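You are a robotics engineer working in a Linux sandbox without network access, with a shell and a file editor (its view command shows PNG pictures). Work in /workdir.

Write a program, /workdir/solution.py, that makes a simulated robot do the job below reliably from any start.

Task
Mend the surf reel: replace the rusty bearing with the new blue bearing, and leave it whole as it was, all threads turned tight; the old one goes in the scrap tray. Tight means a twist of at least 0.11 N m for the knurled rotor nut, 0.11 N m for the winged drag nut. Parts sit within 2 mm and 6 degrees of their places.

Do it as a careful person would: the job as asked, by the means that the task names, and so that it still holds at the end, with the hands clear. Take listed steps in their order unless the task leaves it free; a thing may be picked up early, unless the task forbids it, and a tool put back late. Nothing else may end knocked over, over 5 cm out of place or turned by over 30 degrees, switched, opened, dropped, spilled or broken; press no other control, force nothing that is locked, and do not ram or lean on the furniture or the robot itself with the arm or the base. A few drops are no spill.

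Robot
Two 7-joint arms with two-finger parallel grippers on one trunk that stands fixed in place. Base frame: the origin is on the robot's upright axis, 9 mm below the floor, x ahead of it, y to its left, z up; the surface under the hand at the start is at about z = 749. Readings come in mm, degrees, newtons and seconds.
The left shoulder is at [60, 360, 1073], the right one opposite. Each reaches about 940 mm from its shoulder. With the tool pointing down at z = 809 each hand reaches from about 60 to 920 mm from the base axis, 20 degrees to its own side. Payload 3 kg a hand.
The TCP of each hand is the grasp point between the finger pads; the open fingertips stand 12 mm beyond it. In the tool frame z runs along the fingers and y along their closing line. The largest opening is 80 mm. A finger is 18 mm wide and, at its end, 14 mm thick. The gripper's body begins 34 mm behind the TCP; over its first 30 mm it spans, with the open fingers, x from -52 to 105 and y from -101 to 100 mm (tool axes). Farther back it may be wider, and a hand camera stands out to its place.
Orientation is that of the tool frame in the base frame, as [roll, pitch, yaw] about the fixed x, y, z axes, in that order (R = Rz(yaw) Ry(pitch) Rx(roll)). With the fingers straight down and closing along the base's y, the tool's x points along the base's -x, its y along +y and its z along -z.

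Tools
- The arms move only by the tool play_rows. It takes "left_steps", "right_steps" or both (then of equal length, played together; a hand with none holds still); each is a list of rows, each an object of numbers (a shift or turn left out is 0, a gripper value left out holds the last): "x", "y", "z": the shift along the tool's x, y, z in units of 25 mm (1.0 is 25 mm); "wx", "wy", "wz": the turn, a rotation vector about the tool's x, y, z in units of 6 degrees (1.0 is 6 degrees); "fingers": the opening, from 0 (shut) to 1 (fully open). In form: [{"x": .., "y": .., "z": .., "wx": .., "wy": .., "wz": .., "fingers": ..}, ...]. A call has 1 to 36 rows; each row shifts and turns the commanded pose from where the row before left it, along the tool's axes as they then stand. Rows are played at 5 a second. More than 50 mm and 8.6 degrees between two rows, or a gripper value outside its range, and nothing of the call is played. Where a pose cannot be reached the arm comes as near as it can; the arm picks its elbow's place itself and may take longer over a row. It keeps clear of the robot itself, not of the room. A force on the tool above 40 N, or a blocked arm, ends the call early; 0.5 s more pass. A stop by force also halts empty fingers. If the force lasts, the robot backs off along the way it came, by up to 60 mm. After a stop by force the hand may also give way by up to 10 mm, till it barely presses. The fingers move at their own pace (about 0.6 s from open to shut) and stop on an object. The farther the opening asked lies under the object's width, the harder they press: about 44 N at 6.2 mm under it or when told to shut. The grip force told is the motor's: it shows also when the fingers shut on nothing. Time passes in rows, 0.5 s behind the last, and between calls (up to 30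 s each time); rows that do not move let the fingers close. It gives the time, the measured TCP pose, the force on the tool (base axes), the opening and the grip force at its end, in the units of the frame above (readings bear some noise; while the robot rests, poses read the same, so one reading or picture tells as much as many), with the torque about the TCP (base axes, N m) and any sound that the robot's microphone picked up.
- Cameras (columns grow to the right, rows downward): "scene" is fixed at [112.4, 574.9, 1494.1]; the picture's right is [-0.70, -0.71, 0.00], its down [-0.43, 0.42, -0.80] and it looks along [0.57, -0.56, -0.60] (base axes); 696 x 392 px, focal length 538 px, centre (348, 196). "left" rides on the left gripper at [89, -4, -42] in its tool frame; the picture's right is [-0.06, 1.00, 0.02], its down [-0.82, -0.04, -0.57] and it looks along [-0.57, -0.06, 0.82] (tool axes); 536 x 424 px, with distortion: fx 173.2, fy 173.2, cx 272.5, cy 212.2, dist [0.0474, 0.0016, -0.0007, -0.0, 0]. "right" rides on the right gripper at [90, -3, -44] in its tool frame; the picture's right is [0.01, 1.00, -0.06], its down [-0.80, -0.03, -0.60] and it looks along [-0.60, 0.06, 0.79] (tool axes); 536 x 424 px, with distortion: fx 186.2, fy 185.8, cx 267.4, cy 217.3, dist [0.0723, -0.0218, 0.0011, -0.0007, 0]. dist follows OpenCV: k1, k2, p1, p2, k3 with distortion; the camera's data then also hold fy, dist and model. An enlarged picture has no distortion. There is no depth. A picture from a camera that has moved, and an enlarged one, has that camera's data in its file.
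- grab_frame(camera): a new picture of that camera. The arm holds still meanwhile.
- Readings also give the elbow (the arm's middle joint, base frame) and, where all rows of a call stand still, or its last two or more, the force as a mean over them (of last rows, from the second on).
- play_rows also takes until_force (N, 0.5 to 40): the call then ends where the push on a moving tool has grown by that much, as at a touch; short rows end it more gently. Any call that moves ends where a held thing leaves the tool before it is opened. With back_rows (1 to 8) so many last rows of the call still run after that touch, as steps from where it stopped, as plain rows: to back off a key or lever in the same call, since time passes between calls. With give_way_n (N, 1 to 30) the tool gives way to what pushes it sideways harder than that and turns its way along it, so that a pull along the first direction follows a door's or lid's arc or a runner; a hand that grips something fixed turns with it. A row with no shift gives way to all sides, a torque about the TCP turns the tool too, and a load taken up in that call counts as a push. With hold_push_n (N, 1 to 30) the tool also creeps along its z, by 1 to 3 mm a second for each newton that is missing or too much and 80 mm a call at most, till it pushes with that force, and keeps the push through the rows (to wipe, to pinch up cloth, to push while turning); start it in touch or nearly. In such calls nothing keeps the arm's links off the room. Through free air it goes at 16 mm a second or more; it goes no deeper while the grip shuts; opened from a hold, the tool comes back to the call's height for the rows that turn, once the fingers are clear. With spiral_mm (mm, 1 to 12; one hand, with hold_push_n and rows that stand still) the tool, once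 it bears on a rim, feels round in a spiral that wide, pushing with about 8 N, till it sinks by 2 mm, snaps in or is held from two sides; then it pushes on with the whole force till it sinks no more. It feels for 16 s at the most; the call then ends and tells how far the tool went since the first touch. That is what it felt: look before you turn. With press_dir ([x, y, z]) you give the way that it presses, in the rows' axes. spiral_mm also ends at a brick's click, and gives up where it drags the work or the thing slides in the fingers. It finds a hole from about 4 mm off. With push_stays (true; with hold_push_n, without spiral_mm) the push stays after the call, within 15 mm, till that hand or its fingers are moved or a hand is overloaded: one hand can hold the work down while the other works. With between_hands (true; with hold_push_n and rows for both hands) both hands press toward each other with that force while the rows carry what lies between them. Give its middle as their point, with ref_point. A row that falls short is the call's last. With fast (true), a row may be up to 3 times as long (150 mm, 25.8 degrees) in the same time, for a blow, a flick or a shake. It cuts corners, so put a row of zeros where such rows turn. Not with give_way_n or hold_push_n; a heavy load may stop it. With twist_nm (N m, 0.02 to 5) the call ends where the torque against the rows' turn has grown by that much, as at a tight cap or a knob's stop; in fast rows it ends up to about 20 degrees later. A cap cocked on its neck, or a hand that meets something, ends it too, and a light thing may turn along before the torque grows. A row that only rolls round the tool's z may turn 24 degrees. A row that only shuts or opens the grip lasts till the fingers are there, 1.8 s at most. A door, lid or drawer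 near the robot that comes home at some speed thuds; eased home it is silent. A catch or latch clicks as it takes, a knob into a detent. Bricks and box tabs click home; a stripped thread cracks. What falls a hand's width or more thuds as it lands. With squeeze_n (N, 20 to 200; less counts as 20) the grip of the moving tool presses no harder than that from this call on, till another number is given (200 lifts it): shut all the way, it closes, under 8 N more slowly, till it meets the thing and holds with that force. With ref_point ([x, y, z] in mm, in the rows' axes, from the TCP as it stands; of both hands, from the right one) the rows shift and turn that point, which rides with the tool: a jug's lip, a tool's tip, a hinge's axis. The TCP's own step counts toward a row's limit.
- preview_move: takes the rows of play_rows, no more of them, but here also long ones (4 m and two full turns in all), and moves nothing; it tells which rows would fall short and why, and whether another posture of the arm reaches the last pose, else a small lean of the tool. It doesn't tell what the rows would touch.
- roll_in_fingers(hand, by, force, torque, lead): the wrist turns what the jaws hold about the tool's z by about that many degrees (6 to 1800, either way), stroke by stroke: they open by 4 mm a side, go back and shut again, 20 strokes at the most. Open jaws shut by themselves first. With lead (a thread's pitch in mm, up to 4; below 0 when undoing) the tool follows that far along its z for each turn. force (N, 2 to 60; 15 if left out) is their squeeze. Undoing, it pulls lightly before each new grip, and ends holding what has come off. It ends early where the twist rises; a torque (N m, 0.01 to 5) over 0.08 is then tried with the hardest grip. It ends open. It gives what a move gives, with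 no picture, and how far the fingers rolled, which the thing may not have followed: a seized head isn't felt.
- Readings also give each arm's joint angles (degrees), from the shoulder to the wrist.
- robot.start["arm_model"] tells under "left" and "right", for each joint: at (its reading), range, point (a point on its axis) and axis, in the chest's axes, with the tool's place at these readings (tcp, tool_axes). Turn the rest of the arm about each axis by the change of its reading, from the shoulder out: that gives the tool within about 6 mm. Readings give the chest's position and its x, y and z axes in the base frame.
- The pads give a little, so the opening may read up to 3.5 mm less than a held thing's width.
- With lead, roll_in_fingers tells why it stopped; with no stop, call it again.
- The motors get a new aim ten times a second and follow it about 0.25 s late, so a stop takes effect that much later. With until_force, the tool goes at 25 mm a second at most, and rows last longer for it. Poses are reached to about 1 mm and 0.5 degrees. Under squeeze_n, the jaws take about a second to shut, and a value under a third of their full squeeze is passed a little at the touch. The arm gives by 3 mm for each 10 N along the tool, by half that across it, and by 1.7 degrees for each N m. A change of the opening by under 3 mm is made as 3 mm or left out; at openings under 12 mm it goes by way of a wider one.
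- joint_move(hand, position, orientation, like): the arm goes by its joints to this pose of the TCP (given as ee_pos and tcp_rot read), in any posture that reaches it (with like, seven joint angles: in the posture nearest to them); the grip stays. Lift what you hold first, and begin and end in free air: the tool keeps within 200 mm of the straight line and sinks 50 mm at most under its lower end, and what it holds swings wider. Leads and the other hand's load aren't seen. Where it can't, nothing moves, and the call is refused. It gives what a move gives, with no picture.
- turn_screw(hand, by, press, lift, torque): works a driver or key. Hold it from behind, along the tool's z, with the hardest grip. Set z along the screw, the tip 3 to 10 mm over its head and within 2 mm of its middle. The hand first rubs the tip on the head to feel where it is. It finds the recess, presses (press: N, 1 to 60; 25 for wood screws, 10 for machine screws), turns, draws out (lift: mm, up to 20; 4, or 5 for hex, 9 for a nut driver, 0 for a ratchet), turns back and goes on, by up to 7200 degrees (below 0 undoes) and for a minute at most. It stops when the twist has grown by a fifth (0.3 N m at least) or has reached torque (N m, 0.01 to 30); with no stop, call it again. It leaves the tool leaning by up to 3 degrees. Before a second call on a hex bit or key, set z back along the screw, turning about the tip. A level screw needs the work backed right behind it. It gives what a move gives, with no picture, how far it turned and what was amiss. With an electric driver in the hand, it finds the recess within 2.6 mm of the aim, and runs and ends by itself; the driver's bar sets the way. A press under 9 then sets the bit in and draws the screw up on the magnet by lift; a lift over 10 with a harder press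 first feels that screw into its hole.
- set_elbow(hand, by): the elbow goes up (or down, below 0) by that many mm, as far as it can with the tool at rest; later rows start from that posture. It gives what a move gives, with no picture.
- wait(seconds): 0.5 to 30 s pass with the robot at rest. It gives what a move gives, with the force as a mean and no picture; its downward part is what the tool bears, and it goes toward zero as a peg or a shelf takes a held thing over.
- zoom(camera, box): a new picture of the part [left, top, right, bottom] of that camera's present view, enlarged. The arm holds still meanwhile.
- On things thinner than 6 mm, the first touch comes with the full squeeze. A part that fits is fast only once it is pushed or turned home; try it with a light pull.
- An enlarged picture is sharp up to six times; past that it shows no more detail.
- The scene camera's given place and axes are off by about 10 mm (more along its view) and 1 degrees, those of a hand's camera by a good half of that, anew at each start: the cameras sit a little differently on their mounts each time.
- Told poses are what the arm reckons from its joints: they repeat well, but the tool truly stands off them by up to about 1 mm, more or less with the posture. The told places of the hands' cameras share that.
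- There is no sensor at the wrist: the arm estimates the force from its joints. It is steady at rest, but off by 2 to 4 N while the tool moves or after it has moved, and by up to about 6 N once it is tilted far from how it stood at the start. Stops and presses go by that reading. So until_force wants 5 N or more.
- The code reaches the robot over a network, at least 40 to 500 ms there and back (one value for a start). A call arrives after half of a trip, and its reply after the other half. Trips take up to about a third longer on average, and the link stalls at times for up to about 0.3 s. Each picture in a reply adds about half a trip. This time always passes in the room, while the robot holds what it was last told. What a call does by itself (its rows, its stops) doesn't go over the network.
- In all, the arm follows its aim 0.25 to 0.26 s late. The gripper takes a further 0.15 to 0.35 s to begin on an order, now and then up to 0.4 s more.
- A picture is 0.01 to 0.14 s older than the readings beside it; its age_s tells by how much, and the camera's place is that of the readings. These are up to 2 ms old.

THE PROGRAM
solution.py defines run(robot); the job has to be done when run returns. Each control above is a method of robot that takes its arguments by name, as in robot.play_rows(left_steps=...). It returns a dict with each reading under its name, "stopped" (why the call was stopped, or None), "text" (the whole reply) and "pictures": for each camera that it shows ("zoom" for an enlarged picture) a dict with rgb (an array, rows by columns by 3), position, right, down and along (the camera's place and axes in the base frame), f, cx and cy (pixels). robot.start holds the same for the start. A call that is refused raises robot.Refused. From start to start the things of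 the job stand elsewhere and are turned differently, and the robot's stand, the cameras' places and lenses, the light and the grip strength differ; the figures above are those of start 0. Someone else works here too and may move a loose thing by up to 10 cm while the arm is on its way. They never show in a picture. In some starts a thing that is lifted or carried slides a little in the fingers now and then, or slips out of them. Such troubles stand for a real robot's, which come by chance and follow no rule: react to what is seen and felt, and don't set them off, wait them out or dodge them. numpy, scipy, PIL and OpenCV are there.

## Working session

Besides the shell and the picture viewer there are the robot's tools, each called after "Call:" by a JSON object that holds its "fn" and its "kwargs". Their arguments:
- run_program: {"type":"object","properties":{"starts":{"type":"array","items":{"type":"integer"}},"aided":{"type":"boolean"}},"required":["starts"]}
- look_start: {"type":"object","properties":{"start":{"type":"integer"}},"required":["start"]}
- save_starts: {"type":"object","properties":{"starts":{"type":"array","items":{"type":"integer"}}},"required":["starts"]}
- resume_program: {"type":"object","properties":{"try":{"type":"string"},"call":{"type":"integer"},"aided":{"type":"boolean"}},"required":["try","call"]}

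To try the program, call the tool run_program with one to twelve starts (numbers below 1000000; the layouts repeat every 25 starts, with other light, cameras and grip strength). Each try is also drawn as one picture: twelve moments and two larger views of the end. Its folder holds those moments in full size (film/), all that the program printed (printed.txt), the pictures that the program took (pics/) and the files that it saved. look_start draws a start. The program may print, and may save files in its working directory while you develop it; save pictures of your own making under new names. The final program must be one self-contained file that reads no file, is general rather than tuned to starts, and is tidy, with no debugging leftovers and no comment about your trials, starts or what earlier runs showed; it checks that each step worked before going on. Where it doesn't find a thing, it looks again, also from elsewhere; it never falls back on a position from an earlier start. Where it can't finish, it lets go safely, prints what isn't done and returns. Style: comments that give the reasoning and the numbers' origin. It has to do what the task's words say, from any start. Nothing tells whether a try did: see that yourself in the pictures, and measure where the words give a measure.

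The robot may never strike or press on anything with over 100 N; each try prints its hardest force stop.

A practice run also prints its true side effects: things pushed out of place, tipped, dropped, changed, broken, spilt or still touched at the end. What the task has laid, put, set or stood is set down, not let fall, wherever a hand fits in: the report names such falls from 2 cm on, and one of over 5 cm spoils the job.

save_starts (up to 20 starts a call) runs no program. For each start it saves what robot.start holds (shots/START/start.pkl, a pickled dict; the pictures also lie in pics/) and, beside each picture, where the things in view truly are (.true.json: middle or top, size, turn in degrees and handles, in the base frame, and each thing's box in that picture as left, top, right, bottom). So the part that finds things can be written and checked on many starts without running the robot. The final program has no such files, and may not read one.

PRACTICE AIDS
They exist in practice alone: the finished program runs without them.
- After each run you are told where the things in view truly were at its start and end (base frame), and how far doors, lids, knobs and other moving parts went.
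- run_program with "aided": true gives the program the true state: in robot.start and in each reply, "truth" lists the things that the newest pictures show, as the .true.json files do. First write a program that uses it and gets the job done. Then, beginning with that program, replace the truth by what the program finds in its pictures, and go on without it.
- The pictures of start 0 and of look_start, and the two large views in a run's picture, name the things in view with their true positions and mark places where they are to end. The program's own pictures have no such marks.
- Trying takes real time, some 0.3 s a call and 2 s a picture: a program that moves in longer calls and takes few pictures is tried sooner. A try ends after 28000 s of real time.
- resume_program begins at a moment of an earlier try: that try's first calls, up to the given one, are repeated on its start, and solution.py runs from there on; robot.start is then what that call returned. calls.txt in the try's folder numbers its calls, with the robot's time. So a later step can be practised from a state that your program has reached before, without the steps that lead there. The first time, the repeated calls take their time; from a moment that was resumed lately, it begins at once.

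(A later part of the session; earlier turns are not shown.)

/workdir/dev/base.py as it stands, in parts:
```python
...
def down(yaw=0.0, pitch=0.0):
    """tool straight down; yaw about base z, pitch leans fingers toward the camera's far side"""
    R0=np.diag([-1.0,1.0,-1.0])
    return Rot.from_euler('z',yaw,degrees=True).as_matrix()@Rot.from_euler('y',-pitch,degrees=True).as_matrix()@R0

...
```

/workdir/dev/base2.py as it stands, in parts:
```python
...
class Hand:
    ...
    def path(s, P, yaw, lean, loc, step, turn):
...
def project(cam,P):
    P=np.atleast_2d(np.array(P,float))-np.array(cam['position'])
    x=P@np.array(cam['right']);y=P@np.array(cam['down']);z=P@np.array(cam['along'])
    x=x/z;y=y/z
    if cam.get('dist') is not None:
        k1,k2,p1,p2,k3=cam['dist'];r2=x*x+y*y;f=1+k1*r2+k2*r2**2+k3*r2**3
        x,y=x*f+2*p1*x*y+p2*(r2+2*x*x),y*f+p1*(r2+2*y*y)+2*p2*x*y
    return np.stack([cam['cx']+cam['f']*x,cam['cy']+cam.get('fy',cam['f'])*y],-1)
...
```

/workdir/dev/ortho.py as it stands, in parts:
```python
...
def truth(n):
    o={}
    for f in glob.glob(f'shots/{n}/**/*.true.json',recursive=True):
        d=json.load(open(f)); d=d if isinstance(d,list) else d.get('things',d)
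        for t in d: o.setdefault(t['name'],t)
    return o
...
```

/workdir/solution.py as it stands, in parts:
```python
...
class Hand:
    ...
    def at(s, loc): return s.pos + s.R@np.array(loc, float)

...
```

```bash
cd /workdir && cat > dev/crops.py <<'E'
import sys,pickle,numpy as np,cv2
sys.path.insert(0,'dev')
from base2 import project
from ortho import truth
from PIL import Image
tiles=[]
for n in list(range(12))+list(range(25,33)):
    s=pickle.load(open(f'shots/{n}/start.pkl','rb'));t=truth(n)
    A=t['surf reel spool']['centre']
    for side in ('left','right','scene'):
        c=s['pictures'][side];u,v=project(c,A)[0]
        im=cv2.getRectSubPix(np.array(c['rgb']),(70,70),(float(u),float(v)))
        im=cv2.resize(im,(140,140),interpolation=cv2.INTER_CUBIC);cv2.putText(im,f'{n}{side[0]}',(2,12),0,.45,(255,255,0),1);tiles.append(im)
    print(n,A,s['left_ee_pos'],s['left_tcp_rot'],s['right_ee_pos'],s['right_tcp_rot'],t['blue bearing']['centre'],t['blue bearing']['tilt'],t['scrap tray']['top'],t['scrap tray']['yaw'],t['winged drag nut']['yaw'],t['winged drag nut']['foot_top_z'][0]-t['blue bearing']['foot_top_z'][0],t['surf reel rotor']['yaw'])
Image.fromarray(np.vstack([np.hstack(tiles[i:i+12]) for i in range(0,len(tiles),12)])).save('pics/m.png')
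E
python3 dev/crops.py
```

```text
0 [599.0, 84.0, 881.0] [581.3, 240.0, 1189.8] [180.0, 0.0, -180.0] [586.7, -172.5, 1201.5] [-180.0, -0.1, 179.9] [453.0, 65.0, 754.0] 0 [666.0, -88.0, 753.0] -97.0 -89.0 156.0 -89.0
1 [621.0, 60.0, 873.0] [504.7, 244.0, 1103.7] [180.0, 0.1, 179.9] [572.6, -184.9, 1188.0] [-180.0, 0.0, 180.0] [498.0, 0.0, 746.0] 0 [599.0, -73.0, 744.0] -78.0 178.0 158.0 -93.0
2 [746.0, -117.0, 869.0] [674.6, 116.3, 1125.6] [-180.0, 0.0, 180.0] [408.7, -316.6, 1116.4] [180.0, 0.0, 180.0] [625.0, -136.0, 742.0] 0 [743.0, -273.0, 741.0] -87.0 61.0 157.0 -91.0
3 [652.0, 47.0, 866.0] [609.9, 264.9, 1189.4] [-180.0, 0.0, 180.0] [534.2, -153.2, 1161.2] [180.0, 0.0, -180.0] [540.0, 143.0, 739.0] 0 [618.0, -129.0, 737.0] -114.0 -116.0 158.0 -95.0
4 [770.0, 162.0, 864.0] [501.8, 364.1, 1154.0] [-180.0, -0.1, 180.0] [605.1, -62.2, 1165.3] [-180.0, 0.0, -180.0] [756.0, 271.0, 737.0] 0 [699.0, -6.0, 736.0] -68.0 -83.0 157.0 -83.0
5 [575.0, 42.0, 874.0] [631.5, 254.8, 1131.1] [-180.0, 0.0, -180.0] [490.9, -154.2, 1132.4] [-180.0, 0.0, -180.0] [552.0, 162.0, 747.0] 0 [549.0, -163.0, 745.0] -105.0 -164.0 159.0 -89.0
6 [530.0, 4.0, 872.0] [496.3, 201.0, 1122.5] [-180.0, -0.1, 180.0] [534.0, -255.7, 1178.2] [180.0, 0.0, 179.9] [640.0, 92.0, 745.0] 0 [476.0, -134.0, 743.0] -118.0 86.0 158.0 -92.0
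7 [785.0, -80.0, 872.0] [529.8, 127.1, 1103.0] [-180.0, 0.0, -180.0] [528.8, -215.3, 1112.1] [180.0, 0.0, -180.0] [615.0, -114.0, 745.0] 0 [705.0, 85.0, 743.0] -166.0 -112.0 159.0 -85.0
8 [632.0, 13.0, 873.0] [485.7, 262.0, 1167.6] [180.0, 0.0, -180.0] [481.4, -239.8, 1097.4] [-180.0, 0.1, -179.9] [670.0, 123.0, 746.0] 0 [581.0, -152.0, 744.0] -83.0 -89.0 157.0 -89.0
9 [762.0, -83.0, 872.0] [537.5, 108.5, 1182.3] [-180.0, 0.0, -180.0] [450.6, -286.1, 1187.5] [180.0, 0.0, -180.0] [695.0, 79.0, 745.0] 0 [767.0, -237.0, 743.0] -123.0 22.0 159.0 -90.0
10 [542.0, 55.0, 866.0] [553.9, 315.3, 1156.0] [-180.0, 0.1, 179.9] [549.1, -247.2, 1131.4] [180.0, 0.0, 180.0] [420.0, 100.0, 739.0] 0 [491.0, -93.0, 738.0] -81.0 -9.0 158.0 -93.0
11 [786.0, 154.0, 879.0] [461.2, 350.5, 1122.0] [180.0, 0.1, -180.0] [406.9, -59.5, 1103.4] [-180.0, 0.0, 179.9] [662.0, 402.0, 752.0] 0 [582.0, 244.0, 751.0] 108.0 108.0 158.0 -86.0
25 [599.0, 84.0, 881.0] [619.2, 290.3, 1203.3] [-180.0, 0.0, 180.0] [642.0, -138.5, 1128.4] [-179.9, 0.1, -180.0] [453.0, 65.0, 754.0] 0 [666.0, -88.0, 753.0] -97.0 -89.0 156.0 -89.0
26 [621.0, 60.0, 873.0] [518.2, 230.4, 1128.8] [180.0, 0.0, -180.0] [550.1, -204.9, 1109.3] [-180.0, 0.0, -180.0] [498.0, 0.0, 746.0] 0 [599.0, -73.0, 744.0] -78.0 178.0 158.0 -93.0
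27 [746.0, -116.0, 869.0] [594.9, 126.6, 1092.2] [180.0, 0.0, 180.0] [556.3, -359.4, 1172.2] [-179.9, 0.1, 179.9] [625.0, -136.0, 742.0] 0 [743.0, -273.0, 741.0] -87.0 61.0 157.0 -91.0
28 [652.0, 47.0, 866.0] [577.0, 308.2, 1098.2] [179.9, 0.1, 179.8] [499.4, -174.6, 1174.9] [-179.8, 0.0, 180.0] [540.0, 142.0, 739.0] 0 [618.0, -129.0, 737.0] -114.0 -116.0 158.0 -95.0
29 [770.0, 162.0, 864.0] [498.6, 311.5, 1089.5] [180.0, 0.0, 180.0] [525.1, -152.9, 1092.0] [180.0, 0.0, 180.0] [756.0, 271.0, 737.0] 0 [699.0, -6.0, 736.0] -68.0 -83.0 157.0 -83.0
30 [575.0, 43.0, 874.0] [496.5, 224.2, 1170.5] [179.9, 0.0, 179.9] [616.4, -174.2, 1139.9] [-180.0, 0.0, 180.0] [551.0, 162.0, 747.0] 0 [549.0, -163.0, 745.0] -105.0 -164.0 159.0 -89.0
31 [530.0, 4.0, 872.0] [541.9, 257.6, 1117.4] [-180.0, 0.0, -180.0] [536.2, -198.7, 1116.4] [-179.9, 0.1, -179.8] [640.0, 92.0, 745.0] 0 [476.0, -134.0, 743.0] -118.0 86.0 158.0 -92.0
32 [785.0, -80.0, 872.0] [559.3, 174.3, 1099.3] [180.0, 0.0, 180.0] [599.5, -300.6, 1192.9] [-179.9, 0.1, 179.9] [615.0, -114.0, 745.0] 0 [705.0, 85.0, 743.0] -166.0 -112.0 159.0 -85.0
```

View /workdir/pics/m.png

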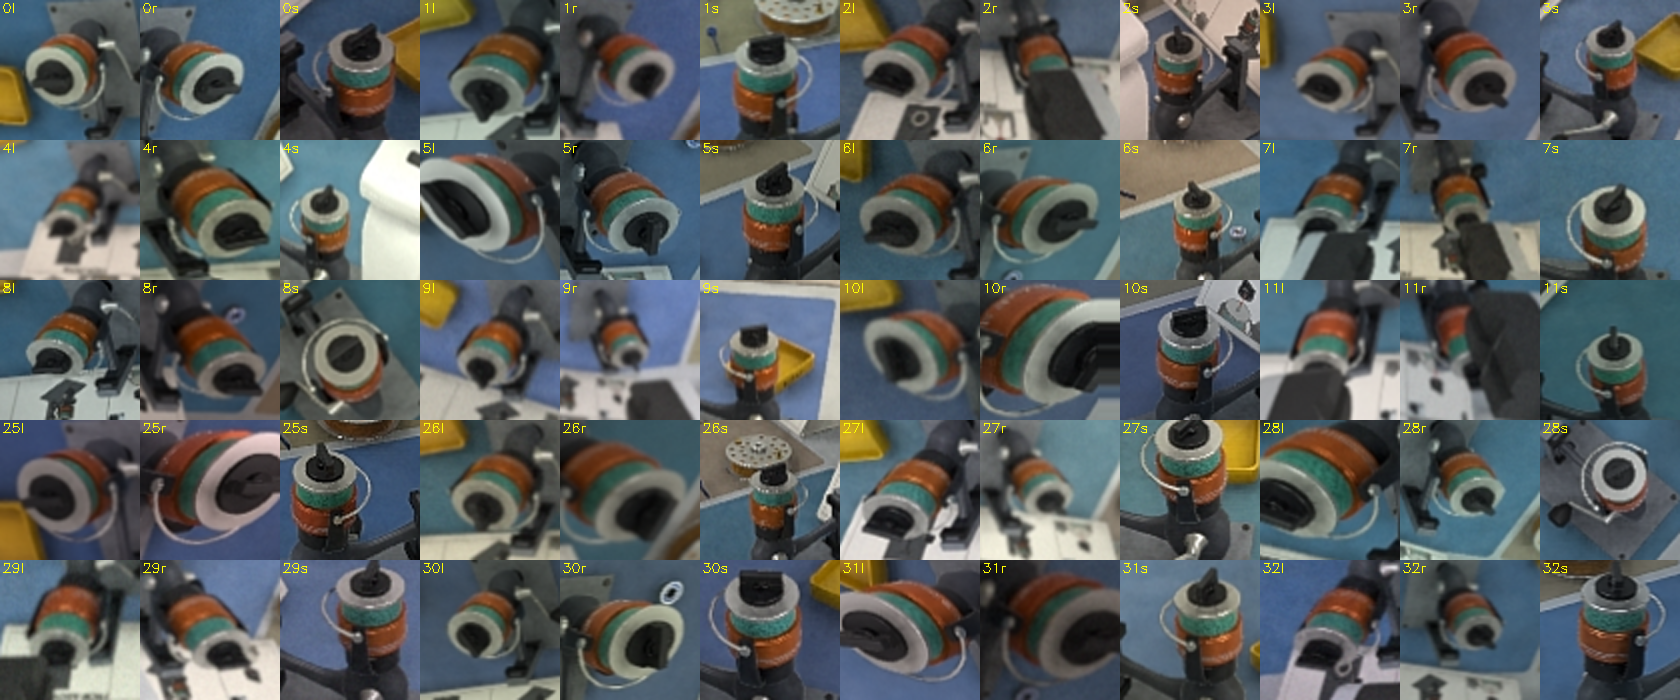

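```bash
cd /workdir && for r in 014 015 016 017 018 019 020 021; do echo "=== $r"; sed -n '/^def run/,$p' runs/${r}_start0/solution.py; done
```

```text
=== 014
def run(robot):
    L,Rr=setup(robot)
    Rr.go([599,-200,1040],down(90,55))
    L.go([599,118,950],down(0),fingers=20)
    L.go([599,118,893],step=10)
    L.play([{'fingers':0}],squeeze_n=20);st(L,'arm grip')
    L.play([{'wz':-0.3}]*6,ref_point=[0,-34,0],until_force=10);st(L,'turn');L.sync()
    snap(robot,'right',[599,84,880],30,['nut','rotor'])
    L.play([{'fingers':.25}]);L.go([599,118,1000])
    for az in (0,-30,-60,30):
      for th in (45,60,75,90):
        R=tilt(az,th)
        try:
            r=robot.preview_move(left_steps=L.rows([599,84,862],R,step=4000,turn=360))
            print(az,th,r['text'][:330])
        except robot.Refused as e: print(az,th,'ref',e)
=== 015
def run(robot):
    L,Rr=setup(robot)
    L.go([599,84,960],down(0),fingers=21)
    for yaw in (0,-180):
        L.go([585,84,960],down(-90));L.go([585,84,960],down(yaw))
        for off in (12,15,17,19,21,23,25):
            L.go([599-off,84,886]);L.go([599-off,84,871],step=2,until_force=6)
            print(yaw,off,L.pos,L.last['stopped'] is not None)
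            L.go([599-off,84,886])
        L.go([585,84,960])
=== 016
def run(robot):
    L,Rr=setup(robot)
    A=[599.2,84.2]
    L.go([599,84,960],down(-90),fingers=27)
    R=down(-90,25);loc=[5,0,12]
    L.go(pose_at(A+[940],R,loc),R);L.go(pose_at(A+[875],R,loc),step=15)
    L.go(pose_at(A+[861],R,loc),step=1.5,until_force=6);st(L,'palm')
    z=(L.pos+L.R@loc)[2];print('tip z',z)
    L.go(pose_at(A+[z+.6],R,loc));L.play([{}]*2);st(L)
    snap(robot,'left',A+[870],55,['nut','rotor'])
    snap(robot,'right',A+[885],30,['xx'])
    for k in range(6):
        L.play(cone_rows(L,A,-10,turn=5)+[{}]*2,until_force=6);st(L,'sweep')
    snap(robot,'right',A+[885],30,['nut','rotor'])
    L.play([{'fingers':0}],squeeze_n=25);st(L,'grip')
    snap(robot,'left',A+[870],55,['nut','rotor'])
    for k in range(3):
        L.play(cone_rows(L,A,40,turn=5)+[{}]*2);st(L,'undo')
        tr(robot.grab_frame(camera='left'),['nut','rotor'])
    snap(robot,'right',A+[885],30,['nut','rotor'])
=== 017
def run(robot):
    L,Rr=setup(robot)
    A=[599.2,84.2]
    for k in range(3):
        L.play(cone_rows(L,A,-10,turn=5)+[{}]*2,until_force=6);st(L,'sweep');ty(robot)
    L.play(cone_rows(L,A,20,turn=5)+[{}]*2,until_force=6)
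    L.play([{'fingers':0}],squeeze_n=45);st(L,'grip')
    for k in range(8):
        L.play(cone_rows(L,A,20,turn=5)+[{}]*2,until_force=10);st(L,'undo');ty(robot)
=== 018
def run(robot):
    L,Rr=setup(robot)
    A=[599.2,84.2];loc=[5,0,12]
    L.go(pose_at(A+[865.3],down(-90,25),loc),down(-90,25),fingers=25)
    L.play(cone_rows(L,A,-48))
    for k in range(12):
        L.play([{'fingers':0}]+cone_rows(L,A,100,dz=.25,turn=8.5),squeeze_n=45);st(L,'undo');ty(robot)
        L.play([{'fingers':25/80}]+cone_rows(L,A,-100,turn=8.5))
    L.play(cone_rows(L,A,48))
    L.go(L.cp+[0,0,10]);L.go(A+[890],down(-90))
    L.go(A+[881.3])
    r=L.call('roll_in_fingers',hand='left',by=-1800,force=20,lead=-1);st(L,'roll');ty(robot)
=== 019
def run(robot):
    L,Rr=setup(robot)
    A=[599.2,84.2]
    L.go(A+[881.3],down(-90),fingers=25);st(L)
    L.play([{'wz':4}]*5)
    for k in range(16):
        L.play([{'fingers':0}]+[{'wz':-4,'z':-24/360/25*(k>1)}]*11,squeeze_n=25);st(L,'undo');ty(robot)
        z0=L.pos[2]
        if k>2:
            L.play([{'z':-2.5/25}]+[{}]*2);st(L,'pull')
            if L.pos[2]-z0>1.8: break
            L.play([{'z':2.5/25}])
        L.play([{'fingers':25/80}]+[{'wz':4}]*11)
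    L.go(L.cp+[0,0,10],step=3);st(L)
    snap(robot,'right',A+[875],25,['nut','rotor'])
=== 020
def run(robot):
    L,Rr=setup(robot)
    A=[599.2,84.2]
    L.go(A+[950],step=10)
    L.go(A+[950],down(0))
    put(L,[530,35],770)
    L.go([599,119.5,950],down(1),fingers=20)
    L.go([599,119.5,892],step=10)
    L.play([{'fingers':0}],squeeze_n=30);st(L,'arm grip');ty(robot)
    snap(robot,'left',[599,100,870],90,['rotor'])
    L.go([599,119.5,912],step=3);st(L);ty(robot)
    L.go([599,119.5,990],step=10);st(L);ty(robot)
    snap(robot,'left',L.pos+[0,-20,-20],90,['rotor'])
    snap(robot,'right',A+[900],50,['rotor'])
    put(L,[640,240],808,w=.25)
    snap(robot,'right',A+[860],30)
    L.go([560,84,960],down(0),fingers=80)
    snap(robot,'left',A+[860],40,['xx'])
    L.go([689,84,960],down(0))
    snap(robot,'left',A+[840],45,['xx'])
=== 021
def run(robot):
    L,Rr=setup(robot)
    A=[599.2,84.2];loc=[-6,0,12]
    L.go([560,84,1000],down(-90));L.go([560,84,1000],down(-180))
    R=tilt(0,35)
    P=lambda xy,z:pose_at(list(xy)+[z],R,loc)
    L.go(P(A,950),R,fingers=42);st(L)
    L.go(P(A,870),step=15,until_force=8);L.go(P(A,843),step=5,until_force=8);st(L,'at')
    snap(robot,'left',A+[850],45,['xx'])
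    L.play([{'fingers':0}],squeeze_n=30);st(L,'grip');ty(robot,names=['retainer'])
    snap(robot,'right',A+[880],45,['xx'])
    for z in (845,847,850,860):
        L.go(P(A,z),step=1);L.play([{}]*2);st(L,'lift');ty(robot,names=['retainer','rusty'])
    L.go(P(A,935),step=10)
    snap(robot,'left',A+[935],45,['xx'])
    xy=[600,-20]
    L.go(P(xy,935));L.go(P(xy,765));L.go(P(xy,745),step=3,until_force=6);st(L,'down')
    L.play([{'fingers':.6}]);L.go(P(xy,950));ty(robot,names=['retainer'])
    snap(robot,'right',A+[850],25,['rusty'])
    L.go(P(A,950),R,fingers=30)
    snap(robot,'left',A+[845],25,['xx'])
    L.go(P(A,870),step=15,until_force=8);L.go(P(A,845),step=5,until_force=8);L.go(P(A,838),step=1,until_force=6);st(L,'neck')
    print((L.pos+L.R@loc))
    L.go(L.cp+[0,0,.7]);
    L.play([{'fingers':0}],squeeze_n=45);st(L,'grip');ty(robot,names=['rusty'])
    snap(robot,'right',A+[850],25,['xx'])
    for z in (844,846,848,850,860):
        L.go(P(A,z),step=1);L.play([{}]*2);st(L,'lift');ty(robot,names=['rusty'])
    L.go(P(A,935),step=10)
    snap(robot,'left',A+[935],45,['xx'])
    snap(robot,'right',A+[850],25,['xx'])
```

```bash
cd /workdir && for r in 028 029 030 031 032 033 034 035 038 039 041 042 044; do echo "=== $r"; sed -n '/^def run/,$p' runs/${r}_start0/solution.py; done; cat dev/coll2.py
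```

```text
=== 028
def run(robot):
    L,Rr=setup(robot)
    A=[599.2,84.2];p0=L.pos.copy();R0=L.R.copy()
    def rep(k,pic=True):
        t=dict(centre=0,tilt=0,foot_top_z=0)
        if pic: t=[t for t in robot.grab_frame(camera='left')['truth']+[dict(name='rusty',centre=[0,0,0],tilt=0,foot_top_z=0)] if 'rusty' in t['name']][0]
        print(k,L.last['clock'],(L.pos-p0).round(1),L.force,L.width,L.last['left_grasp_force'],t['centre'],t['tilt'],t['foot_top_z'])
    for rnd in range(3):
        for k in range(1,8):
            L.go(p0+[0,0,2.4+1.2*k]);rep('pull%d'%k,k in(4,7))
        L.go(L.cp,fingers=30);L.go(p0);rep('open')
        L.go(p0,fingers=0,squeeze_n=200);L.go(p0);rep('grip')
    for k in range(1,14):
        L.go(p0+[0,0,2*k]);rep('pull%d'%k,k%3==1)
=== 029
def run(robot):
    L,Rr=setup(robot)
    A=[599.2,84.2]
    def tru():
        for cam in ('left','right'):
            ts=[t for t in robot.grab_frame(camera=cam)['truth'] if 'rusty' in t['name']]
            if ts: return ts[0]['centre'],ts[0]['tilt'],ts[0]['foot_top_z']
    L.go(L.cp,fingers=32)
    for th,loc,comp in ((45,(-7,10),1),(35,(-7,10),1),(60,(-8,10),1),(60,(-9,5),1),(70,(-9,5),1),(45,(-4,7),1)):
        R=tilt(0,th);s,c=math.sin(math.radians(th)),math.cos(math.radians(th))
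        h=(loc[0]+9)*s+(12-loc[1])*c
        p0=pose_at(A+[840+h],R,[loc[0],0,loc[1]])
        L.go(p0+[0,0,6],R,step=5,turn=4,fingers=32)
        L.go(p0+[0,0,-2],step=1,until_force=6);zt=L.pos[2];p0[2]=zt+0.2
        L.go(p0);L.go(p0,fingers=0,squeeze_n=200);L.go(p0)
        print('---',th,loc,'touch',round(zt-(pose_at(A+[840+h],R,[loc[0],0,loc[1]])[2]),2),(L.pos-p0).round(1),L.force,L.width)
        kz=0.15*s*s+0.3*c*c;kx=0.15*s*c
        g=np.array([-kx*18*comp,0,kz*18])
        L.go(p0+g*0.7)
        for k in range(0,6):
            L.go(p0+g+[0,0,k*1.0]);print(k,(L.pos-p0).round(1),L.force,L.width,end=' | ')
        print();print(tru())
        up=L.pos[2]-p0[2]
        L.go(p0+[0,0,up]);L.go(L.cp,fingers=32);L.go(p0+[0,0,4.5]);L.go(L.cp,fingers=0);L.go(L.cp)
        L.go(p0+[kx*20,0,-6],step=1,until_force=26);print('push',(L.pos-p0).round(1),L.force,L.last['stopped'] and L.last['stopped'][:40])
        L.go(L.pos,fingers=32);L.go(L.cp+[0,0,4]);print(tru())
=== 030
def run(robot):
    L,Rr=setup(robot)
    A=[599.2,84.2]
    def tru():
        for cam in ('left','right'):
            ts=[t for t in robot.grab_frame(camera=cam)['truth'] if 'rusty' in t['name']]
            if ts: return ts[0]['centre'],ts[0]['tilt'],ts[0]['foot_top_z'],ts[0]['yaw']
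    L.go(L.cp,fingers=32)
    th,loc=40,(-7,10)
    R=tilt(0,th);s,c=math.sin(math.radians(th)),math.cos(math.radians(th))
    h=(loc[0]+9)*s+(12-loc[1])*c
    p0=pose_at(A+[840.3+h],R,[loc[0],0,loc[1]])
    L.go(p0+[0,0,6],R,step=5,turn=4,fingers=32);L.sync()
    L.go(p0,step=3);L.go(p0,fingers=0,squeeze_n=200);L.go(p0)
    print((L.pos-p0).round(1),L.force,L.width)
    L.go(p0+[-.7,0,2.5])
    for deg,dz in ((20,1.5),(-40,3),(40,3),(-40,4),(40,6),(-40,8)):
        L.play(cone_rows(L,A,deg,dz,turn=4))
        print(deg,round(L.cp[2]-p0[2],1),(L.pos-L.cp).round(1),L.force,L.last['left_torque'],L.width,tru())
=== 031
def run(robot):
    L,Rr=setup(robot)
    A=[599.2,84.2];T=749
    def tru(n):
        for cam in ('left','right'):
            ts=[t for t in robot.grab_frame(camera=cam)['truth'] if n in t['name']]
            if ts: return ts[0]['centre'],ts[0]['tilt'],ts[0]['foot_top_z'],ts[0]['yaw']
    def rep(k,n=None): print(k,L.last['clock'],L.pos.round(1),(L.pos-L.cp).round(1),L.force,L.width,(L.last['stopped'] or '')[:50],tru(n) if n else '')
    L.cp=L.cp+[-.4,.3,5.1]
    L.play(cone_rows(L,A,20,12,turn=4));rep('off','rusty');L.sync()
    L.go(L.cp+[0,0,75],step=10);rep('up','rusty')
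    R=tilt(0,20);loc=[-5,0,10]
    L.go(pose_at([666,-88,T+190],R,loc),R)
    L.go(pose_at([666,-88,T+20],R,loc),R,step=25);L.sync()
    L.go(pose_at([666,-88,T+0],R,loc),step=2,until_force=6);rep('tray','rusty')
    L.go(L.cp,fingers=32);L.go(L.cp+[0,0,100]);rep('left','rusty')
    B=[453,65];R=down(0)
    L.go(B+[T+120],R);L.go(B+[T+40],fingers=34);L.sync()
    snap(robot,'left',B+[T+11],45)
    L.go(B+[T+15],step=10);L.go(L.cp,fingers=0,squeeze_n=30);L.go(L.cp);L.go(L.cp,fingers=34)
    L.go(L.cp,down(-90));L.go(L.cp,fingers=0);L.go(L.cp);L.go(L.cp,fingers=34);L.go(L.cp,down(0));L.go(L.cp,fingers=0,squeeze_n=200);L.go(L.cp);rep('grip','blue')
    L.go(B+[T+200]);L.go(A+[T+200]);L.go(A+[T+187],step=5);L.sync();L.go(A+[T+187]);rep('over','blue')
    snap(robot,'left',A+[T+170],45)
    L.go(A+[T+142],step=3,until_force=6);rep('shaft','blue')
    for z in (138,137,136,135,134,133,132.3):
        L.go(A+[T+z]);rep(z)
    rep('end','blue')
=== 032
def run(robot):
    L,Rr=setup(robot);L.yaw=-180;L.sync();print(L.yaw,L.lean,L.read('joint angles'))
    A=[599.2,84.2];T=749;B=[453,65]
    r=robot.preview_move(left_steps=L.rows(L.path(B+[T+120],-360,0,(0,0,0),45,None)));print({k:v for k,v in r.items()})
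    r=robot.preview_move(left_steps=L.rows(L.path(B+[T+120],0,0,(0,0,0),150,30)));print({k:v for k,v in r.items()})
    L.shift([0,0,90]);L.move(B+[T+200],0,0);rep(L,'mv');print(L.read('joint angles'))
    L.move(B+[T+40],fingers=34);rep(L,'dn')
    for i in range(3): L.settle(B+[T+40],0,0,n=1);rep(L,'settle');print(L.read('tcp_rot'))
    L.move(B+[T+15],step=10);rep(L,'low');L.jaws(0,squeeze_n=30);rep(L,'shut');L.jaws(34)
    L.move(B+[T+15],-90);rep(L,'rot');L.jaws(0);rep(L,'shut');L.jaws(34);L.move(B+[T+15],0);L.jaws(0,squeeze_n=200);rep(L,'grip','blue')
    L.move(B+[T+200]);L.move(A+[T+200]);L.move(A+[T+187],step=5);rep(L,'over')
    for i in range(2): L.settle(A+[T+187],0,0,n=1);rep(L,'settle')
    snap(robot,'left',A+[T+170],45)
    L.move(A+[T+142],step=3,until_force=6);rep(L,'shaft','blue')
    for z in (138,137,136,135,134,133,132.3):
        L.move(A+[T+z]);rep(L,z)
    rep(L,'end','blue')
=== 033
def run(robot):
    L,Rr=setup(robot)
    A=[599.2,84.2];T=749;B=[453,65]
    L.aim_p=np.array(A+[T+132.3]);L.aim_R=attitude(0);L.yaw=0;L.lean=0
    for y,z in ((-30,131.5),(0,131),(-30,130.5)):
        L.move(A+[T+z],y,turn=8);rep(L,z,'blue')
    L.move(A+[T+132.6]);L.jaws(34);L.move(A+[T+200]);rep(L,'up','blue')
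    loc=(-2,0,4)
    L.move(A+[T+200],-180+30,-40,loc=loc);rep(L,'tilt');print(L.read('joint angles'))
    L.move(A+[T+125],loc=loc,step=15);rep(L,'low');L.jaws(0);rep(L,'grip','blue')
    y=-150
    for i,z in enumerate((120,114,108,103)):
        L.move(A+[T+z],y+20*(-1)**i,loc=loc,turn=6);rep(L,z,'blue');print(L.read('joint angles'))
    snap(robot,'left',A+[T+100],45)
    loc=(-7,0,10)
    L.jaws(34);L.move(A+[T+104],y,loc=loc);L.jaws(0);rep(L,'grip','blue')
    for i,z in enumerate((99,95,92,90,88)):
        L.move(A+[T+z],y+20*(-1)**i,loc=loc,turn=6);rep(L,z,'blue');print(L.at(loc)[2]-T)
    L.move(A+[T+95],y,loc=loc,fingers=34);L.move(A+[T+104],y,loc=loc);rep(L,'end','blue')
    snap(robot,'left',A+[T+100],45)
=== 034
def run(robot):
    L,Rr=setup(robot);L.yaw=-150;L.sync()
    A=[599.2,84.2];T=749
    loc=(-9,0,12)
    L.move(A+[T+106],-132,-40,loc=loc);L.jaws(14);rep(L,'open')
    L.move(A+[T+95],loc=loc,step=1.5,until_force=6);rep(L,'touch');print(L.at(loc)[2]-T)
    L.move(A+[T+92],loc=loc,step=1.5);rep(L,'press','blue');print(L.at(loc)[2]-T)
    L.move(A+[T+110],loc=loc);L.jaws(44);L.move(A+[T+190],loc=loc);L.sync();rep(L,'up','blue')
    P=[599,-15];loc=(-6,0,12)
    L.move(P+[T+190],-110,-35,loc=loc);L.move(P+[T+20],loc=loc);L.move(P+[T+3],loc=loc,step=8);rep(L,'low');L.jaws(0,squeeze_n=30);rep(L,'grip','retainer')
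    L.move(P+[T+185],loc=loc);L.move(A+[T+185],-132,loc=loc);L.move(A+[T+173],loc=loc);rep(L,'over','retainer');snap(robot,'left',A+[T+170],45)
    L.move(A+[T+128],loc=loc,step=5,until_force=6);rep(L,'shaft','retainer')
    L.move(A+[T+88],loc=loc,step=2,until_force=6);rep(L,'seat','retainer');print(L.at(loc)[2]-T)
    L.jaws(44);L.move(A+[T+190],loc=loc);L.sync();rep(L,'up','retainer')
    # rotor: arm at -y side of its axis
    r=robot.grab_frame(camera='left');print([t for t in r['truth'] if 'rotor' in t['name']])
    P=[640,203]
    L.move(P+[T+200],0,0);snap(robot,'left',P+[T+40],60)
=== 035
def run(robot):
    L,Rr=setup(robot);L.yaw=-150;L.sync()
    A=[599.2,84.2];T=749
    Rr.move([500,-420,1150],0,0);rep(Rr,'away')
    P=[599,-15];loc=(-6,0,12)
    L.move(P+[T+190],-110,-35,loc=loc);L.move(P+[T+20],loc=loc);L.move(P+[T+3],loc=loc,step=8);rep(L,'low');L.jaws(0,squeeze_n=30);rep(L,'grip','retainer')
    L.move(P+[T+185],loc=loc);L.move(A+[T+185],-132,loc=loc);L.move(A+[T+173],loc=loc);rep(L,'over','retainer');snap(robot,'left',A+[T+170],45)
    L.move(A+[T+128],loc=loc,step=5,until_force=6);rep(L,'shaft','retainer')
    L.move(A+[T+88],loc=loc,step=2,until_force=6);rep(L,'seat','retainer');print(L.at(loc)[2]-T)
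    L.jaws(44);L.move(A+[T+190],loc=loc);rep(L,'up','retainer')
    P=[640.3,204.2];loc=(0,35.3,0)
    L.move(P+[T+200],0,0,loc=loc,fingers=22);L.move(P+[T+80],loc=loc);L.move(P+[T+58],loc=loc,step=8);L.jaws(0,squeeze_n=200);rep(L,'grip','reel rotor')
    L.move(P+[T+250],loc=loc);L.move(A+[T+250],loc=loc);L.move(A+[T+230],loc=loc);rep(L,'over','reel rotor');snap(robot,'left',A+[T+180],70)
    L.move(A+[T+175],loc=loc,step=4,until_force=6);rep(L,'shaft','reel rotor')
    L.move(A+[T+136],loc=loc,step=2,until_force=6);rep(L,'seat','reel rotor');snap(robot,'left',A+[T+110],70)
=== 038
def run(robot):
    L,Rr=setup(robot);L.yaw=75;L.sync()
    A=[599.2,84.2];T=749
    e=lambda:print((L.pos-L.aim_p).round(1),end=' ')
    L.move(A+[T+160],75,0)
    for k in range(3):
        L.move(A+[T+159.5]);L.move(A+[T+159.2],0);L.move(A+[T+160],75);e()
    print('small')
    loc=(5,0,12)
    L.move(A+[T+180],-90,0,loc=loc);L.move(A+[T+180],-40,25,loc=loc);L.move(A+[T+125],loc=loc,step=15);L.move(A+[T+116.6],loc=loc,step=5);rep(L,'low')
    for k in range(18):
        L.jaws(0,squeeze_n=200)
        ok=L.move(A+[T+116.4],-140,loc=loc,twist_nm=0.15);print(k,round(L.yaw),L.read('torque'),end=' ');rep(L,'turn','knurled' if k%4==0 or k>11 or not ok else None)
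        L.jaws(25);L.move(A+[T+116.6],-40,25,loc=loc);e()
=== 039
def run(robot):
    L,Rr=setup(robot);L.yaw=-40;L.sync()
    A=[599.2,84.2];T=749
    loc=(5,0,12)
    def tq():
        r=robot.wait(seconds=1);return np.array(r['left_torque']+r['left_contact_force'])
    def stroke(a,b,f=200,**kw):
        L.move(A+[T+116.6],a,25,loc=loc);t0=tq();L.jaws(0,squeeze_n=f);t1=tq()
        ok=L.move(A+[T+116.4],b,loc=loc,**kw);t2=tq();y=L.yaw;w=L.width;snd=[l for l in L.state['last']['text'].split('\n') if 'sound' in l or 'crack' in l or 'heard' in l]
        L.jaws(25);t3=tq()
        print(a,round(y),f,ok,w,'Tz',t0[2],t1[2],t2[2],t3[2],'d',(t2-t3).round(2),snd,tru(robot,'knurled')[2:],tru(robot,'reel rotor')[3])
    for k in range(3): stroke(-55,-100)
    for k in range(2): stroke(-55,-100,twist_nm=0.3)
    stroke(-100,-55,20);stroke(-100,-55,25);stroke(-100,-55,30);stroke(-100,-55,36);stroke(-100,-55,200);stroke(-100,-55,200);stroke(-100,-55,200)
    for k in range(5): stroke(-55,-100)
=== 041
def run(robot):
    L,Rr=setup(robot);L.yaw=-100;L.sync()
    A=np.array([599.2,84.2,749]);T=749;Z=np.array([0,0,1.])
    L.move(A+Z*190,-90,25,loc=(5,0,12));L.move(A+Z*210,0,0)
    for name,P,op in (('clicker',[470,-19],26),('shim',[529,-14],32)):
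        P=np.array(P+[T])
        L.move(P+Z*200,0,0,fingers=op);L.move(P+Z*30);L.move(P+Z*12.8,step=8);L.move(P+Z*12.8,-90);L.jaws(0,squeeze_n=20);L.jaws(op);L.move(P+Z*12.8,0);L.jaws(0,squeeze_n=30);rep(L,'grip',name)
        L.move(P+Z*200);L.move(A+Z*200)
        for off in ((0,0),(0.6,0),(1.2,0),(-1.2,0),(0,1.2),(0,-1.8),(1.8,0),(2.5,0)):
            o=np.array(off+(0,))
            L.move(A+o+Z*182);e0=(L.pos-A)[:2].round(1)
            ok=L.move(A+o+Z*171,step=1.5,until_force=6);print(name,off,e0,ok,(L.pos-A).round(1),L.force,tru(robot,name)[1:3] if not ok else '')
            L.move(L.aim_p+Z*12)
        snap(robot,'left',A+Z*168,40)
        L.move(A+Z*182,0,0);L.move(A+Z*171,step=1.5,until_force=6);L.move(A+Z*142,step=4,until_force=6);L.move(A+Z*131.5,step=1.5,until_force=6);rep(L,'seat',name)
        L.jaws(op);L.move(A+Z*200);rep(L,'up',name)
=== 042
def run(robot):
    L,Rr=setup(robot);L.yaw=0;L.sync()
    A=np.array([599.2,84.2,749]);T=749;Z=np.array([0,0,1.])
    P=np.array([490,200,T]);name='reel spool'
    L.move(P+Z*200,0,0,fingers=72);L.move(P+Z*70);L.move(P+Z*51,step=8);L.jaws(0,squeeze_n=30);rep(L,'grip',name)
    L.move(P+Z*240);L.move(A+Z*240);L.move(A+Z*200,step=15)
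    for off in ((0,0),(1.2,0),(0,-1.8),(2.5,0)):
        o=np.array(off+(0,))
        L.move(A+o+Z*198);e0=(L.pos-A)[:2].round(1)
        ok=L.move(A+o+Z*185,step=1.5,until_force=6);print(name,off,e0,ok,(L.pos-A).round(1),L.force,tru(robot,name)[1:3] if not ok else '')
        if off[0]<2: L.move(L.aim_p+Z*14)
    L.play([{}]*3,hold_push_n=8,spiral_mm=4);L.sync();rep(L,'spiral',name)
    L.move(A+Z*154,0,0,step=2,until_force=8);rep(L,'seat',name);L.jaws(72);L.move(A+Z*210);rep(L,'up','reel rotor')
    P=np.array([560,200,T]);name='winged'
    L.move(P+Z*200,0,0,fingers=30);L.move(P+Z*40);snap(robot,'left',P+Z*10,45);L.move(P+Z*24.5,step=8);L.jaws(0,squeeze_n=30);rep(L,'grip',name)
    L.move(P+Z*210);L.move(A+Z*210);L.move(A+Z*194,step=8);snap(robot,'left',A+Z*170,50)
    for off in ((0,0),(1.2,0),(0,-1.8),(2.5,0),(0,0)):
        o=np.array(off+(0,))
        L.move(A+o+Z*194);e0=(L.pos-A)[:2].round(1)
        ok=L.move(A+o+Z*183,step=1.5,until_force=6);print(name,off,e0,ok,(L.pos-A).round(1),L.force,tru(robot,name))
        if off!=(0,0) or L.state.get('n'): pass
        L.state['n']=L.state.get('n',0)+1
        if L.state['n']<5: L.move(L.aim_p+Z*8)
    snap(robot,'left',A+Z*170,50)
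=== 044
def run(robot):
    L,Rr=setup(robot);L.yaw=0;L.sync()
    A=np.array([599.2,84.2,749]);T=749;Z=np.array([0,0,1.])
    z=182
    L.move(A+Z*200,-32,0,fingers=30);L.move(A+Z*z,step=8);L.jaws(0,squeeze_n=20);L.move(A+Z*z,-180)
    def show(k):
        r=L.state['last'];y=L.R[:,1];ym=math.degrees(math.atan2(-y[0],y[1]))
        extra=[l for l in r['text'].split('\n') if not l.startswith(('clock','left_','right_','chest','left j','right j','stops'))]
        print(k,round(L.yaw),round(ym,1),L.width,L.read('grasp_force'),L.read('torque')[2],tru(robot,'winged')[2:],extra)
    show('a')
    for rnd in range(3):
        L.jaws(44);L.move(A+Z*(z-.5*rnd),0);L.jaws(0)
        for y in range(-30,-181,-30):
            L.move(L.aim_p,y,turn=8);show(y)
            if L.width>8: break
        if L.width>8: break
    t=L.read('torque')[2];L.jaws(44);show('open')
import sys;sys.path.insert(0,'dev')
from coll import *
O=obstacles();S=shaft()
r=np.hypot(O[:,0],O[:,1]);bail=O[(O[:,2]>128)&(O[:,0]>8.3)];arm=O[(abs(O[:,0])<8.3)&(r>23)&(O[:,2]!=106)]
ys=range(0,-181,-15)
print(' '*34,' '.join('%4d'%y for y in ys))
for lean,loc,h in ((25,(5,12),116.4),(25,(9,12),114.7),(28,(5,12),115.4),(28,(9,12),113.5),(30,(5,12),114),(30,(9,12),112),(33,(7,12),112),(33,(4,12),113.5)):
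    A=[];B=[]
    for y in ys:
        R=down(y,lean);p=np.array([0,0,h])-R@np.array([loc[0],0,loc[1]])
        A.append(dist(arm,p,R,24)[0]);B.append(dist(bail,p,R,24)[0]);ds=dist(S,p,R,20)
    print(lean,loc,h,'palm %.1f'%ds[1],'corner %.1f'%(h-(9-loc[0])*np.sin(np.radians(lean))))
    print(' '*29,'arm ',' '.join('%4.1f'%a for a in A));print(' '*29,'bail',' '.join('%4.1f'%a for a in B))
```

```bash
cd /workdir && cat > dev/a_head.py <<'E'
import math

import cv2
import numpy as np
from scipy.optimize import least_squares
from scipy.spatial.transform import Rotation

UP = np.array([0.0, 0.0, 1.0])
TCP = np.zeros(3)


class Stuck(Exception):
    """A step failed and trying it again didn't help."""


E
cat > dev/b_view.py <<'E'
class View:
    """A picture with its camera, corrected by `fix` (shift in mm, turn in degrees, camera axes)."""

    def __init__(self, picture, fix=np.zeros(6)):
        self.picture = picture
        self.rgb = np.asarray(picture["rgb"], np.float32)
        self.focal = np.array([picture["f"], picture.get("fy") or picture["f"]])
        self.middle = np.array([picture["cx"], picture["cy"]])
        self.correct(fix)

    def correct(self, fix):
        told = np.array([self.picture[k] for k in ("right", "down", "along")], float).T
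        self.eye = np.array(self.picture["position"], float) + told @ fix[:3]
        self.axes = told @ Rotation.from_rotvec(fix[3:], degrees=True).as_matrix()

    def project(self, points):
        seen = (np.asarray(points, float) - self.eye) @ self.axes
        depth = np.maximum(seen[..., 2], 1.0)
        x, y = seen[..., 0] / depth, seen[..., 1] / depth
        if self.picture.get("dist") is not None:
            k1, k2, p1, p2, k3 = self.picture["dist"]
            r2 = np.minimum(x * x + y * y, 3.5)  # the polynomial folds back outside the picture
            gain = 1 + r2 * (k1 + r2 * (k2 + r2 * k3))
            x, y = (x * gain + 2 * p1 * x * y + p2 * (r2 + 2 * x * x),
                    y * gain + 2 * p2 * x * y + p1 * (r2 + 2 * y * y))
        return np.stack([x, y], -1) * self.focal + self.middle

    def colours(self, points, image=None):
        """What the picture (or an image of its size) shows at the points; NaN outside it."""
        image = self.rgb if image is None else image
        pixels = self.project(points).astype(np.float32)
        flat = pixels.reshape(-1, 1, 2)
        values = [cv2.remap(image, flat[i:i + 30000], None, cv2.INTER_LINEAR, borderValue=(np.nan,) * 4)
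                  for i in range(0, len(flat), 30000)]  # remap takes under 2**15 rows
        return np.concatenate(values).reshape(pixels.shape[:-1] + image.shape[2:])

    def on_level(self, pixels, z):
        """Where the rays through pixels of an undistorted picture meet the height z."""
        flat = (np.asarray(pixels, float) - self.middle) / self.focal
        rays = np.concatenate([flat, np.ones(flat.shape[:-1] + (1,))], -1) @ self.axes.T
        return self.eye + rays * ((z - self.eye[2]) / rays[..., 2])[..., None]


E
cat > dev/c_hand.py <<'E'
def attitude(yaw, lean=0.0):
    """Tool axes for fingers pointing down. At yaw 0 the camera is on the robot's side;
    a positive lean lowers the camera's side, a negative one raises it."""
    return Rotation.from_euler("ZY", [yaw, -lean], degrees=True).as_matrix() @ np.diag([-1.0, 1.0, -1.0])


class Hand:
    """One arm with its camera. A pose is a yaw, a lean and the place of `point`, which rides with the tool."""

    def __init__(self, robot, side):
        self.robot, self.side = robot, side
        self.sign = 1 if side == "left" else -1  # the right arm's yaws mirror the left's
        self.reply = robot.start
        self.point = TCP
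        self.fix = np.zeros(6)
        self.yaw = 0.0
        self.resync()
        self.first_picture = robot.start["pictures"][side]
        self.first_pose = self.tcp, self.axes

    def read(self, name):
        return np.array(self.reply[f"{self.side}_{name}"], float)

    @property
    def tcp(self):
        return self.read("ee_pos")

    @property
    def axes(self):
        return Rotation.from_euler("xyz", self.read("tcp_rot"), degrees=True).as_matrix()

    @property
    def place(self):
        return self.tcp + self.axes @ self.point

    @property
    def aim(self):
        return self.aim_tcp + self.aim_axes @ self.point

    @property
    def width(self):
        return float(self.read("width"))

    def resync(self):
        """Rows are relative to the commanded pose, which after a stop is where the tool stands."""
        self.aim_tcp, self.aim_axes = self.tcp, self.axes
        closing = self.aim_axes[:, 1]
        yaw = math.degrees(math.atan2(-closing[0], closing[1]))
        self.yaw = yaw + 360 * round((self.yaw - yaw) / 360)
        tipped = attitude(self.yaw).T @ self.aim_axes
        self.lean = math.degrees(math.atan2(-tipped[0, 2], tipped[2, 2]))

    def plan(self, legs, step, turn):
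        """Rows through the legs (place, yaw, lean), and the TCP pose they end at."""
        tcp, axes, yaw, lean = self.aim_tcp, self.aim_axes, self.yaw, self.lean
        rows = []
        for goal, goal_yaw, goal_lean in legs:
            start = tcp + axes @ self.point
            way = np.linalg.norm(goal - start)
            swing = math.hypot(goal_yaw - yaw, goal_lean - lean)
            count = max(1, math.ceil(way / step), math.ceil(swing / turn))
            for t in np.arange(1, count + 1) / count:
                next_axes = attitude(yaw + t * (goal_yaw - yaw), lean + t * (goal_lean - lean))
                next_tcp = start + t * (goal - start) - next_axes @ self.point
                spin = Rotation.from_matrix(axes.T @ next_axes).as_rotvec(degrees=True)
                rows.append(self.row(axes.T @ (next_tcp - tcp), spin))
                tcp, axes = next_tcp, next_axes
            yaw, lean = goal_yaw, goal_lean
        return rows, tcp, axes

    @staticmethod
    def row(shift, spin=np.zeros(3)):
        return dict(zip(("x", "y", "z", "wx", "wy", "wz"), map(float, (*shift / 25, *spin / 6))))

    def play(self, rows, **options):
        for i in range(0, len(rows), 36):
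            self.reply = self.robot.play_rows(**{f"{self.side}_steps": rows[i:i + 36]}, **options)
            if self.reply["stopped"] or "out of reach" in self.reply["text"]:
                self.resync()
                return False
        return True

    def follow(self, legs, step=40.0, turn=8.0, opening=None, **options):
        """Move through the legs; False where the robot ended the move early."""
        rows, tcp, axes = self.plan(legs, step, turn)
        if opening is not None:
            rows[0]["fingers"] = opening / 80
        if not self.play(rows, **options):
            return False
        self.aim_tcp, self.aim_axes = tcp, axes
        _, self.yaw, self.lean = legs[-1]
        return True

    def move(self, goal, yaw=None, lean=None, **options):
        leg = goal, self.yaw if yaw is None else yaw, self.lean if lean is None else lean
        return self.follow([leg], **options)

    def jaws(self, opening, squeeze=200):
        self.play([{"fingers": opening / 80}], squeeze_n=squeeze)
        return self.width

    def settle(self, goal, within=0.3):
        """Joint friction leaves the tool up to a millimetre off its aim. Nudge it there,
        by less than the whole error, which would overshoot."""
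        for _ in range(6):
            error = goal - self.place
            if np.linalg.norm(error * (1, 1, 0.6)) < within:
                break
            self.play([self.row(self.aim_axes.T @ error * 0.7)])
        self.aim_tcp = goal - self.aim_axes @ self.point

    def picture(self):
        self.reply = {**self.reply, **self.robot.grab_frame(camera=self.side)}
        return View(self.reply["pictures"][self.side], self.fix)

    def close_up(self, target, radius):
        """An enlarged picture of the ball round the target."""
        tcp, axes = self.first_pose
        corners = target + radius * np.vstack([np.eye(3), -np.eye(3)])
        pixels = View(self.first_picture, self.fix).project(tcp + (corners - self.tcp) @ self.axes @ axes.T)
        size = np.array(self.first_picture["rgb"].shape[1::-1])
        half = size / 2 * np.clip(1.1 * (np.ptp(pixels, axis=0) / size).max(), 1 / 6, 0.9)
        middle = np.clip(pixels.mean(0), half, size - half)
        box = [int(v) for v in (*(middle - half), *(middle + half))]
        self.reply = {**self.reply, **self.robot.zoom(camera=self.side, box=box)}
        return View(self.reply["pictures"]["zoom"], self.fix)


E
cat > dev/z_log.py <<'E'
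# ---------------- development logging ----------------
import pickle as _pk
_LOG = {"n": 0, "tag": ""}
def _save(hand, view, kind, target=None):
    p = dict(view.picture); p["rgb"] = cv2.imencode(".png", np.asarray(p["rgb"], np.uint8))[1].tobytes()
    d = dict(picture=p, kind=kind, target=target, tag=_LOG["tag"], tcp=hand.tcp, axes=hand.axes, yaw=hand.yaw, lean=hand.lean,
             width=hand.width, side=hand.side, fix=hand.fix, truth=hand.reply.get("truth"), clock=hand.reply.get("clock"))
    _pk.dump(d, open("v%03d_%s.pkl" % (_LOG["n"], _LOG["tag"].replace(" ", "-")), "wb")); _LOG["n"] += 1
_cu, _pi = Hand.close_up, Hand.picture
def _close_up(self, target, radius):
    v = _cu(self, target, radius); _save(self, v, "zoom", np.array(target)); return v
def _picture(self):
    v = _pi(self); _save(self, v, "plain"); return v
Hand.close_up, Hand.picture = _close_up, _picture
E
cat > dev/e1.py <<'E'
def run(robot):
    tr={t['name']:t for t in robot.start['truth']}
    T=tr['surf reel spool']['foot_top_z'][1]-157
    A=np.array(tr['surf reel spool']['centre'][:2]+[T])
    side='left' if A[1]>0 else 'right'
    H=Hand(robot,side);I=Hand(robot,'right' if side=='left' else 'left');s=H.sign
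    print('idle',I.move(np.array([420,I.sign*500,1180.]),0,0))
    F=A+UP*157
    def over(P,h,psi,lean=0,cam=(89,0,-42),r=36,tag='cal'):
        H.point=np.array(cam,float);ok=H.move(P+UP*h,s*psi,lean);_LOG['tag']=tag
        H.close_up(P,r) if r else H.picture()
        print(tag,psi,h,ok,H.reply['clock'],H.read('joint angles'),(H.place-H.aim).round(1))
    over(F,290,0);over(F,150,0);over(F,50,0,cam=TCP)
    over(F,50,-90,cam=TCP);over(F,150,-90)
    over(F,150,-132,-35)
    over(F,50,-180,cam=TCP);over(F,150,-180);over(F,290,-180)
    # touch the wing's top
    H.point=TCP;H.move(A+UP*230,0,0,opening=0);H.move(A+UP*195);H.settle(A+UP*195)
    for k in range(2):
        ok=H.move(A+UP*183,step=1,until_force=6);print('touch',ok,(H.place-A).round(2),H.read('contact_force'))
        H.move(A+UP*193,0,0)
    H.move(A+UP*260,0,0,opening=80)
    over(A+[-190,0,0],420,0,r=0,tag='map')
    over(A+[-120,0,0],450,0,-25,r=0,tag='map')
    B=np.array(tr['blue bearing']['centre'])+UP*6
    over(B,290,0,r=25,tag='blue');over(B,220,0,r=25,tag='blue')
    Y=np.array(tr['scrap tray']['top'])
    over(Y,290,0,r=90,tag='tray')
    _pk.dump(tr,open('truth.pkl','wb'))
E
cat dev/a_head.py dev/b_view.py dev/c_hand.py dev/z_log.py dev/e1.py > solution.py
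```

```text
(no output)
```

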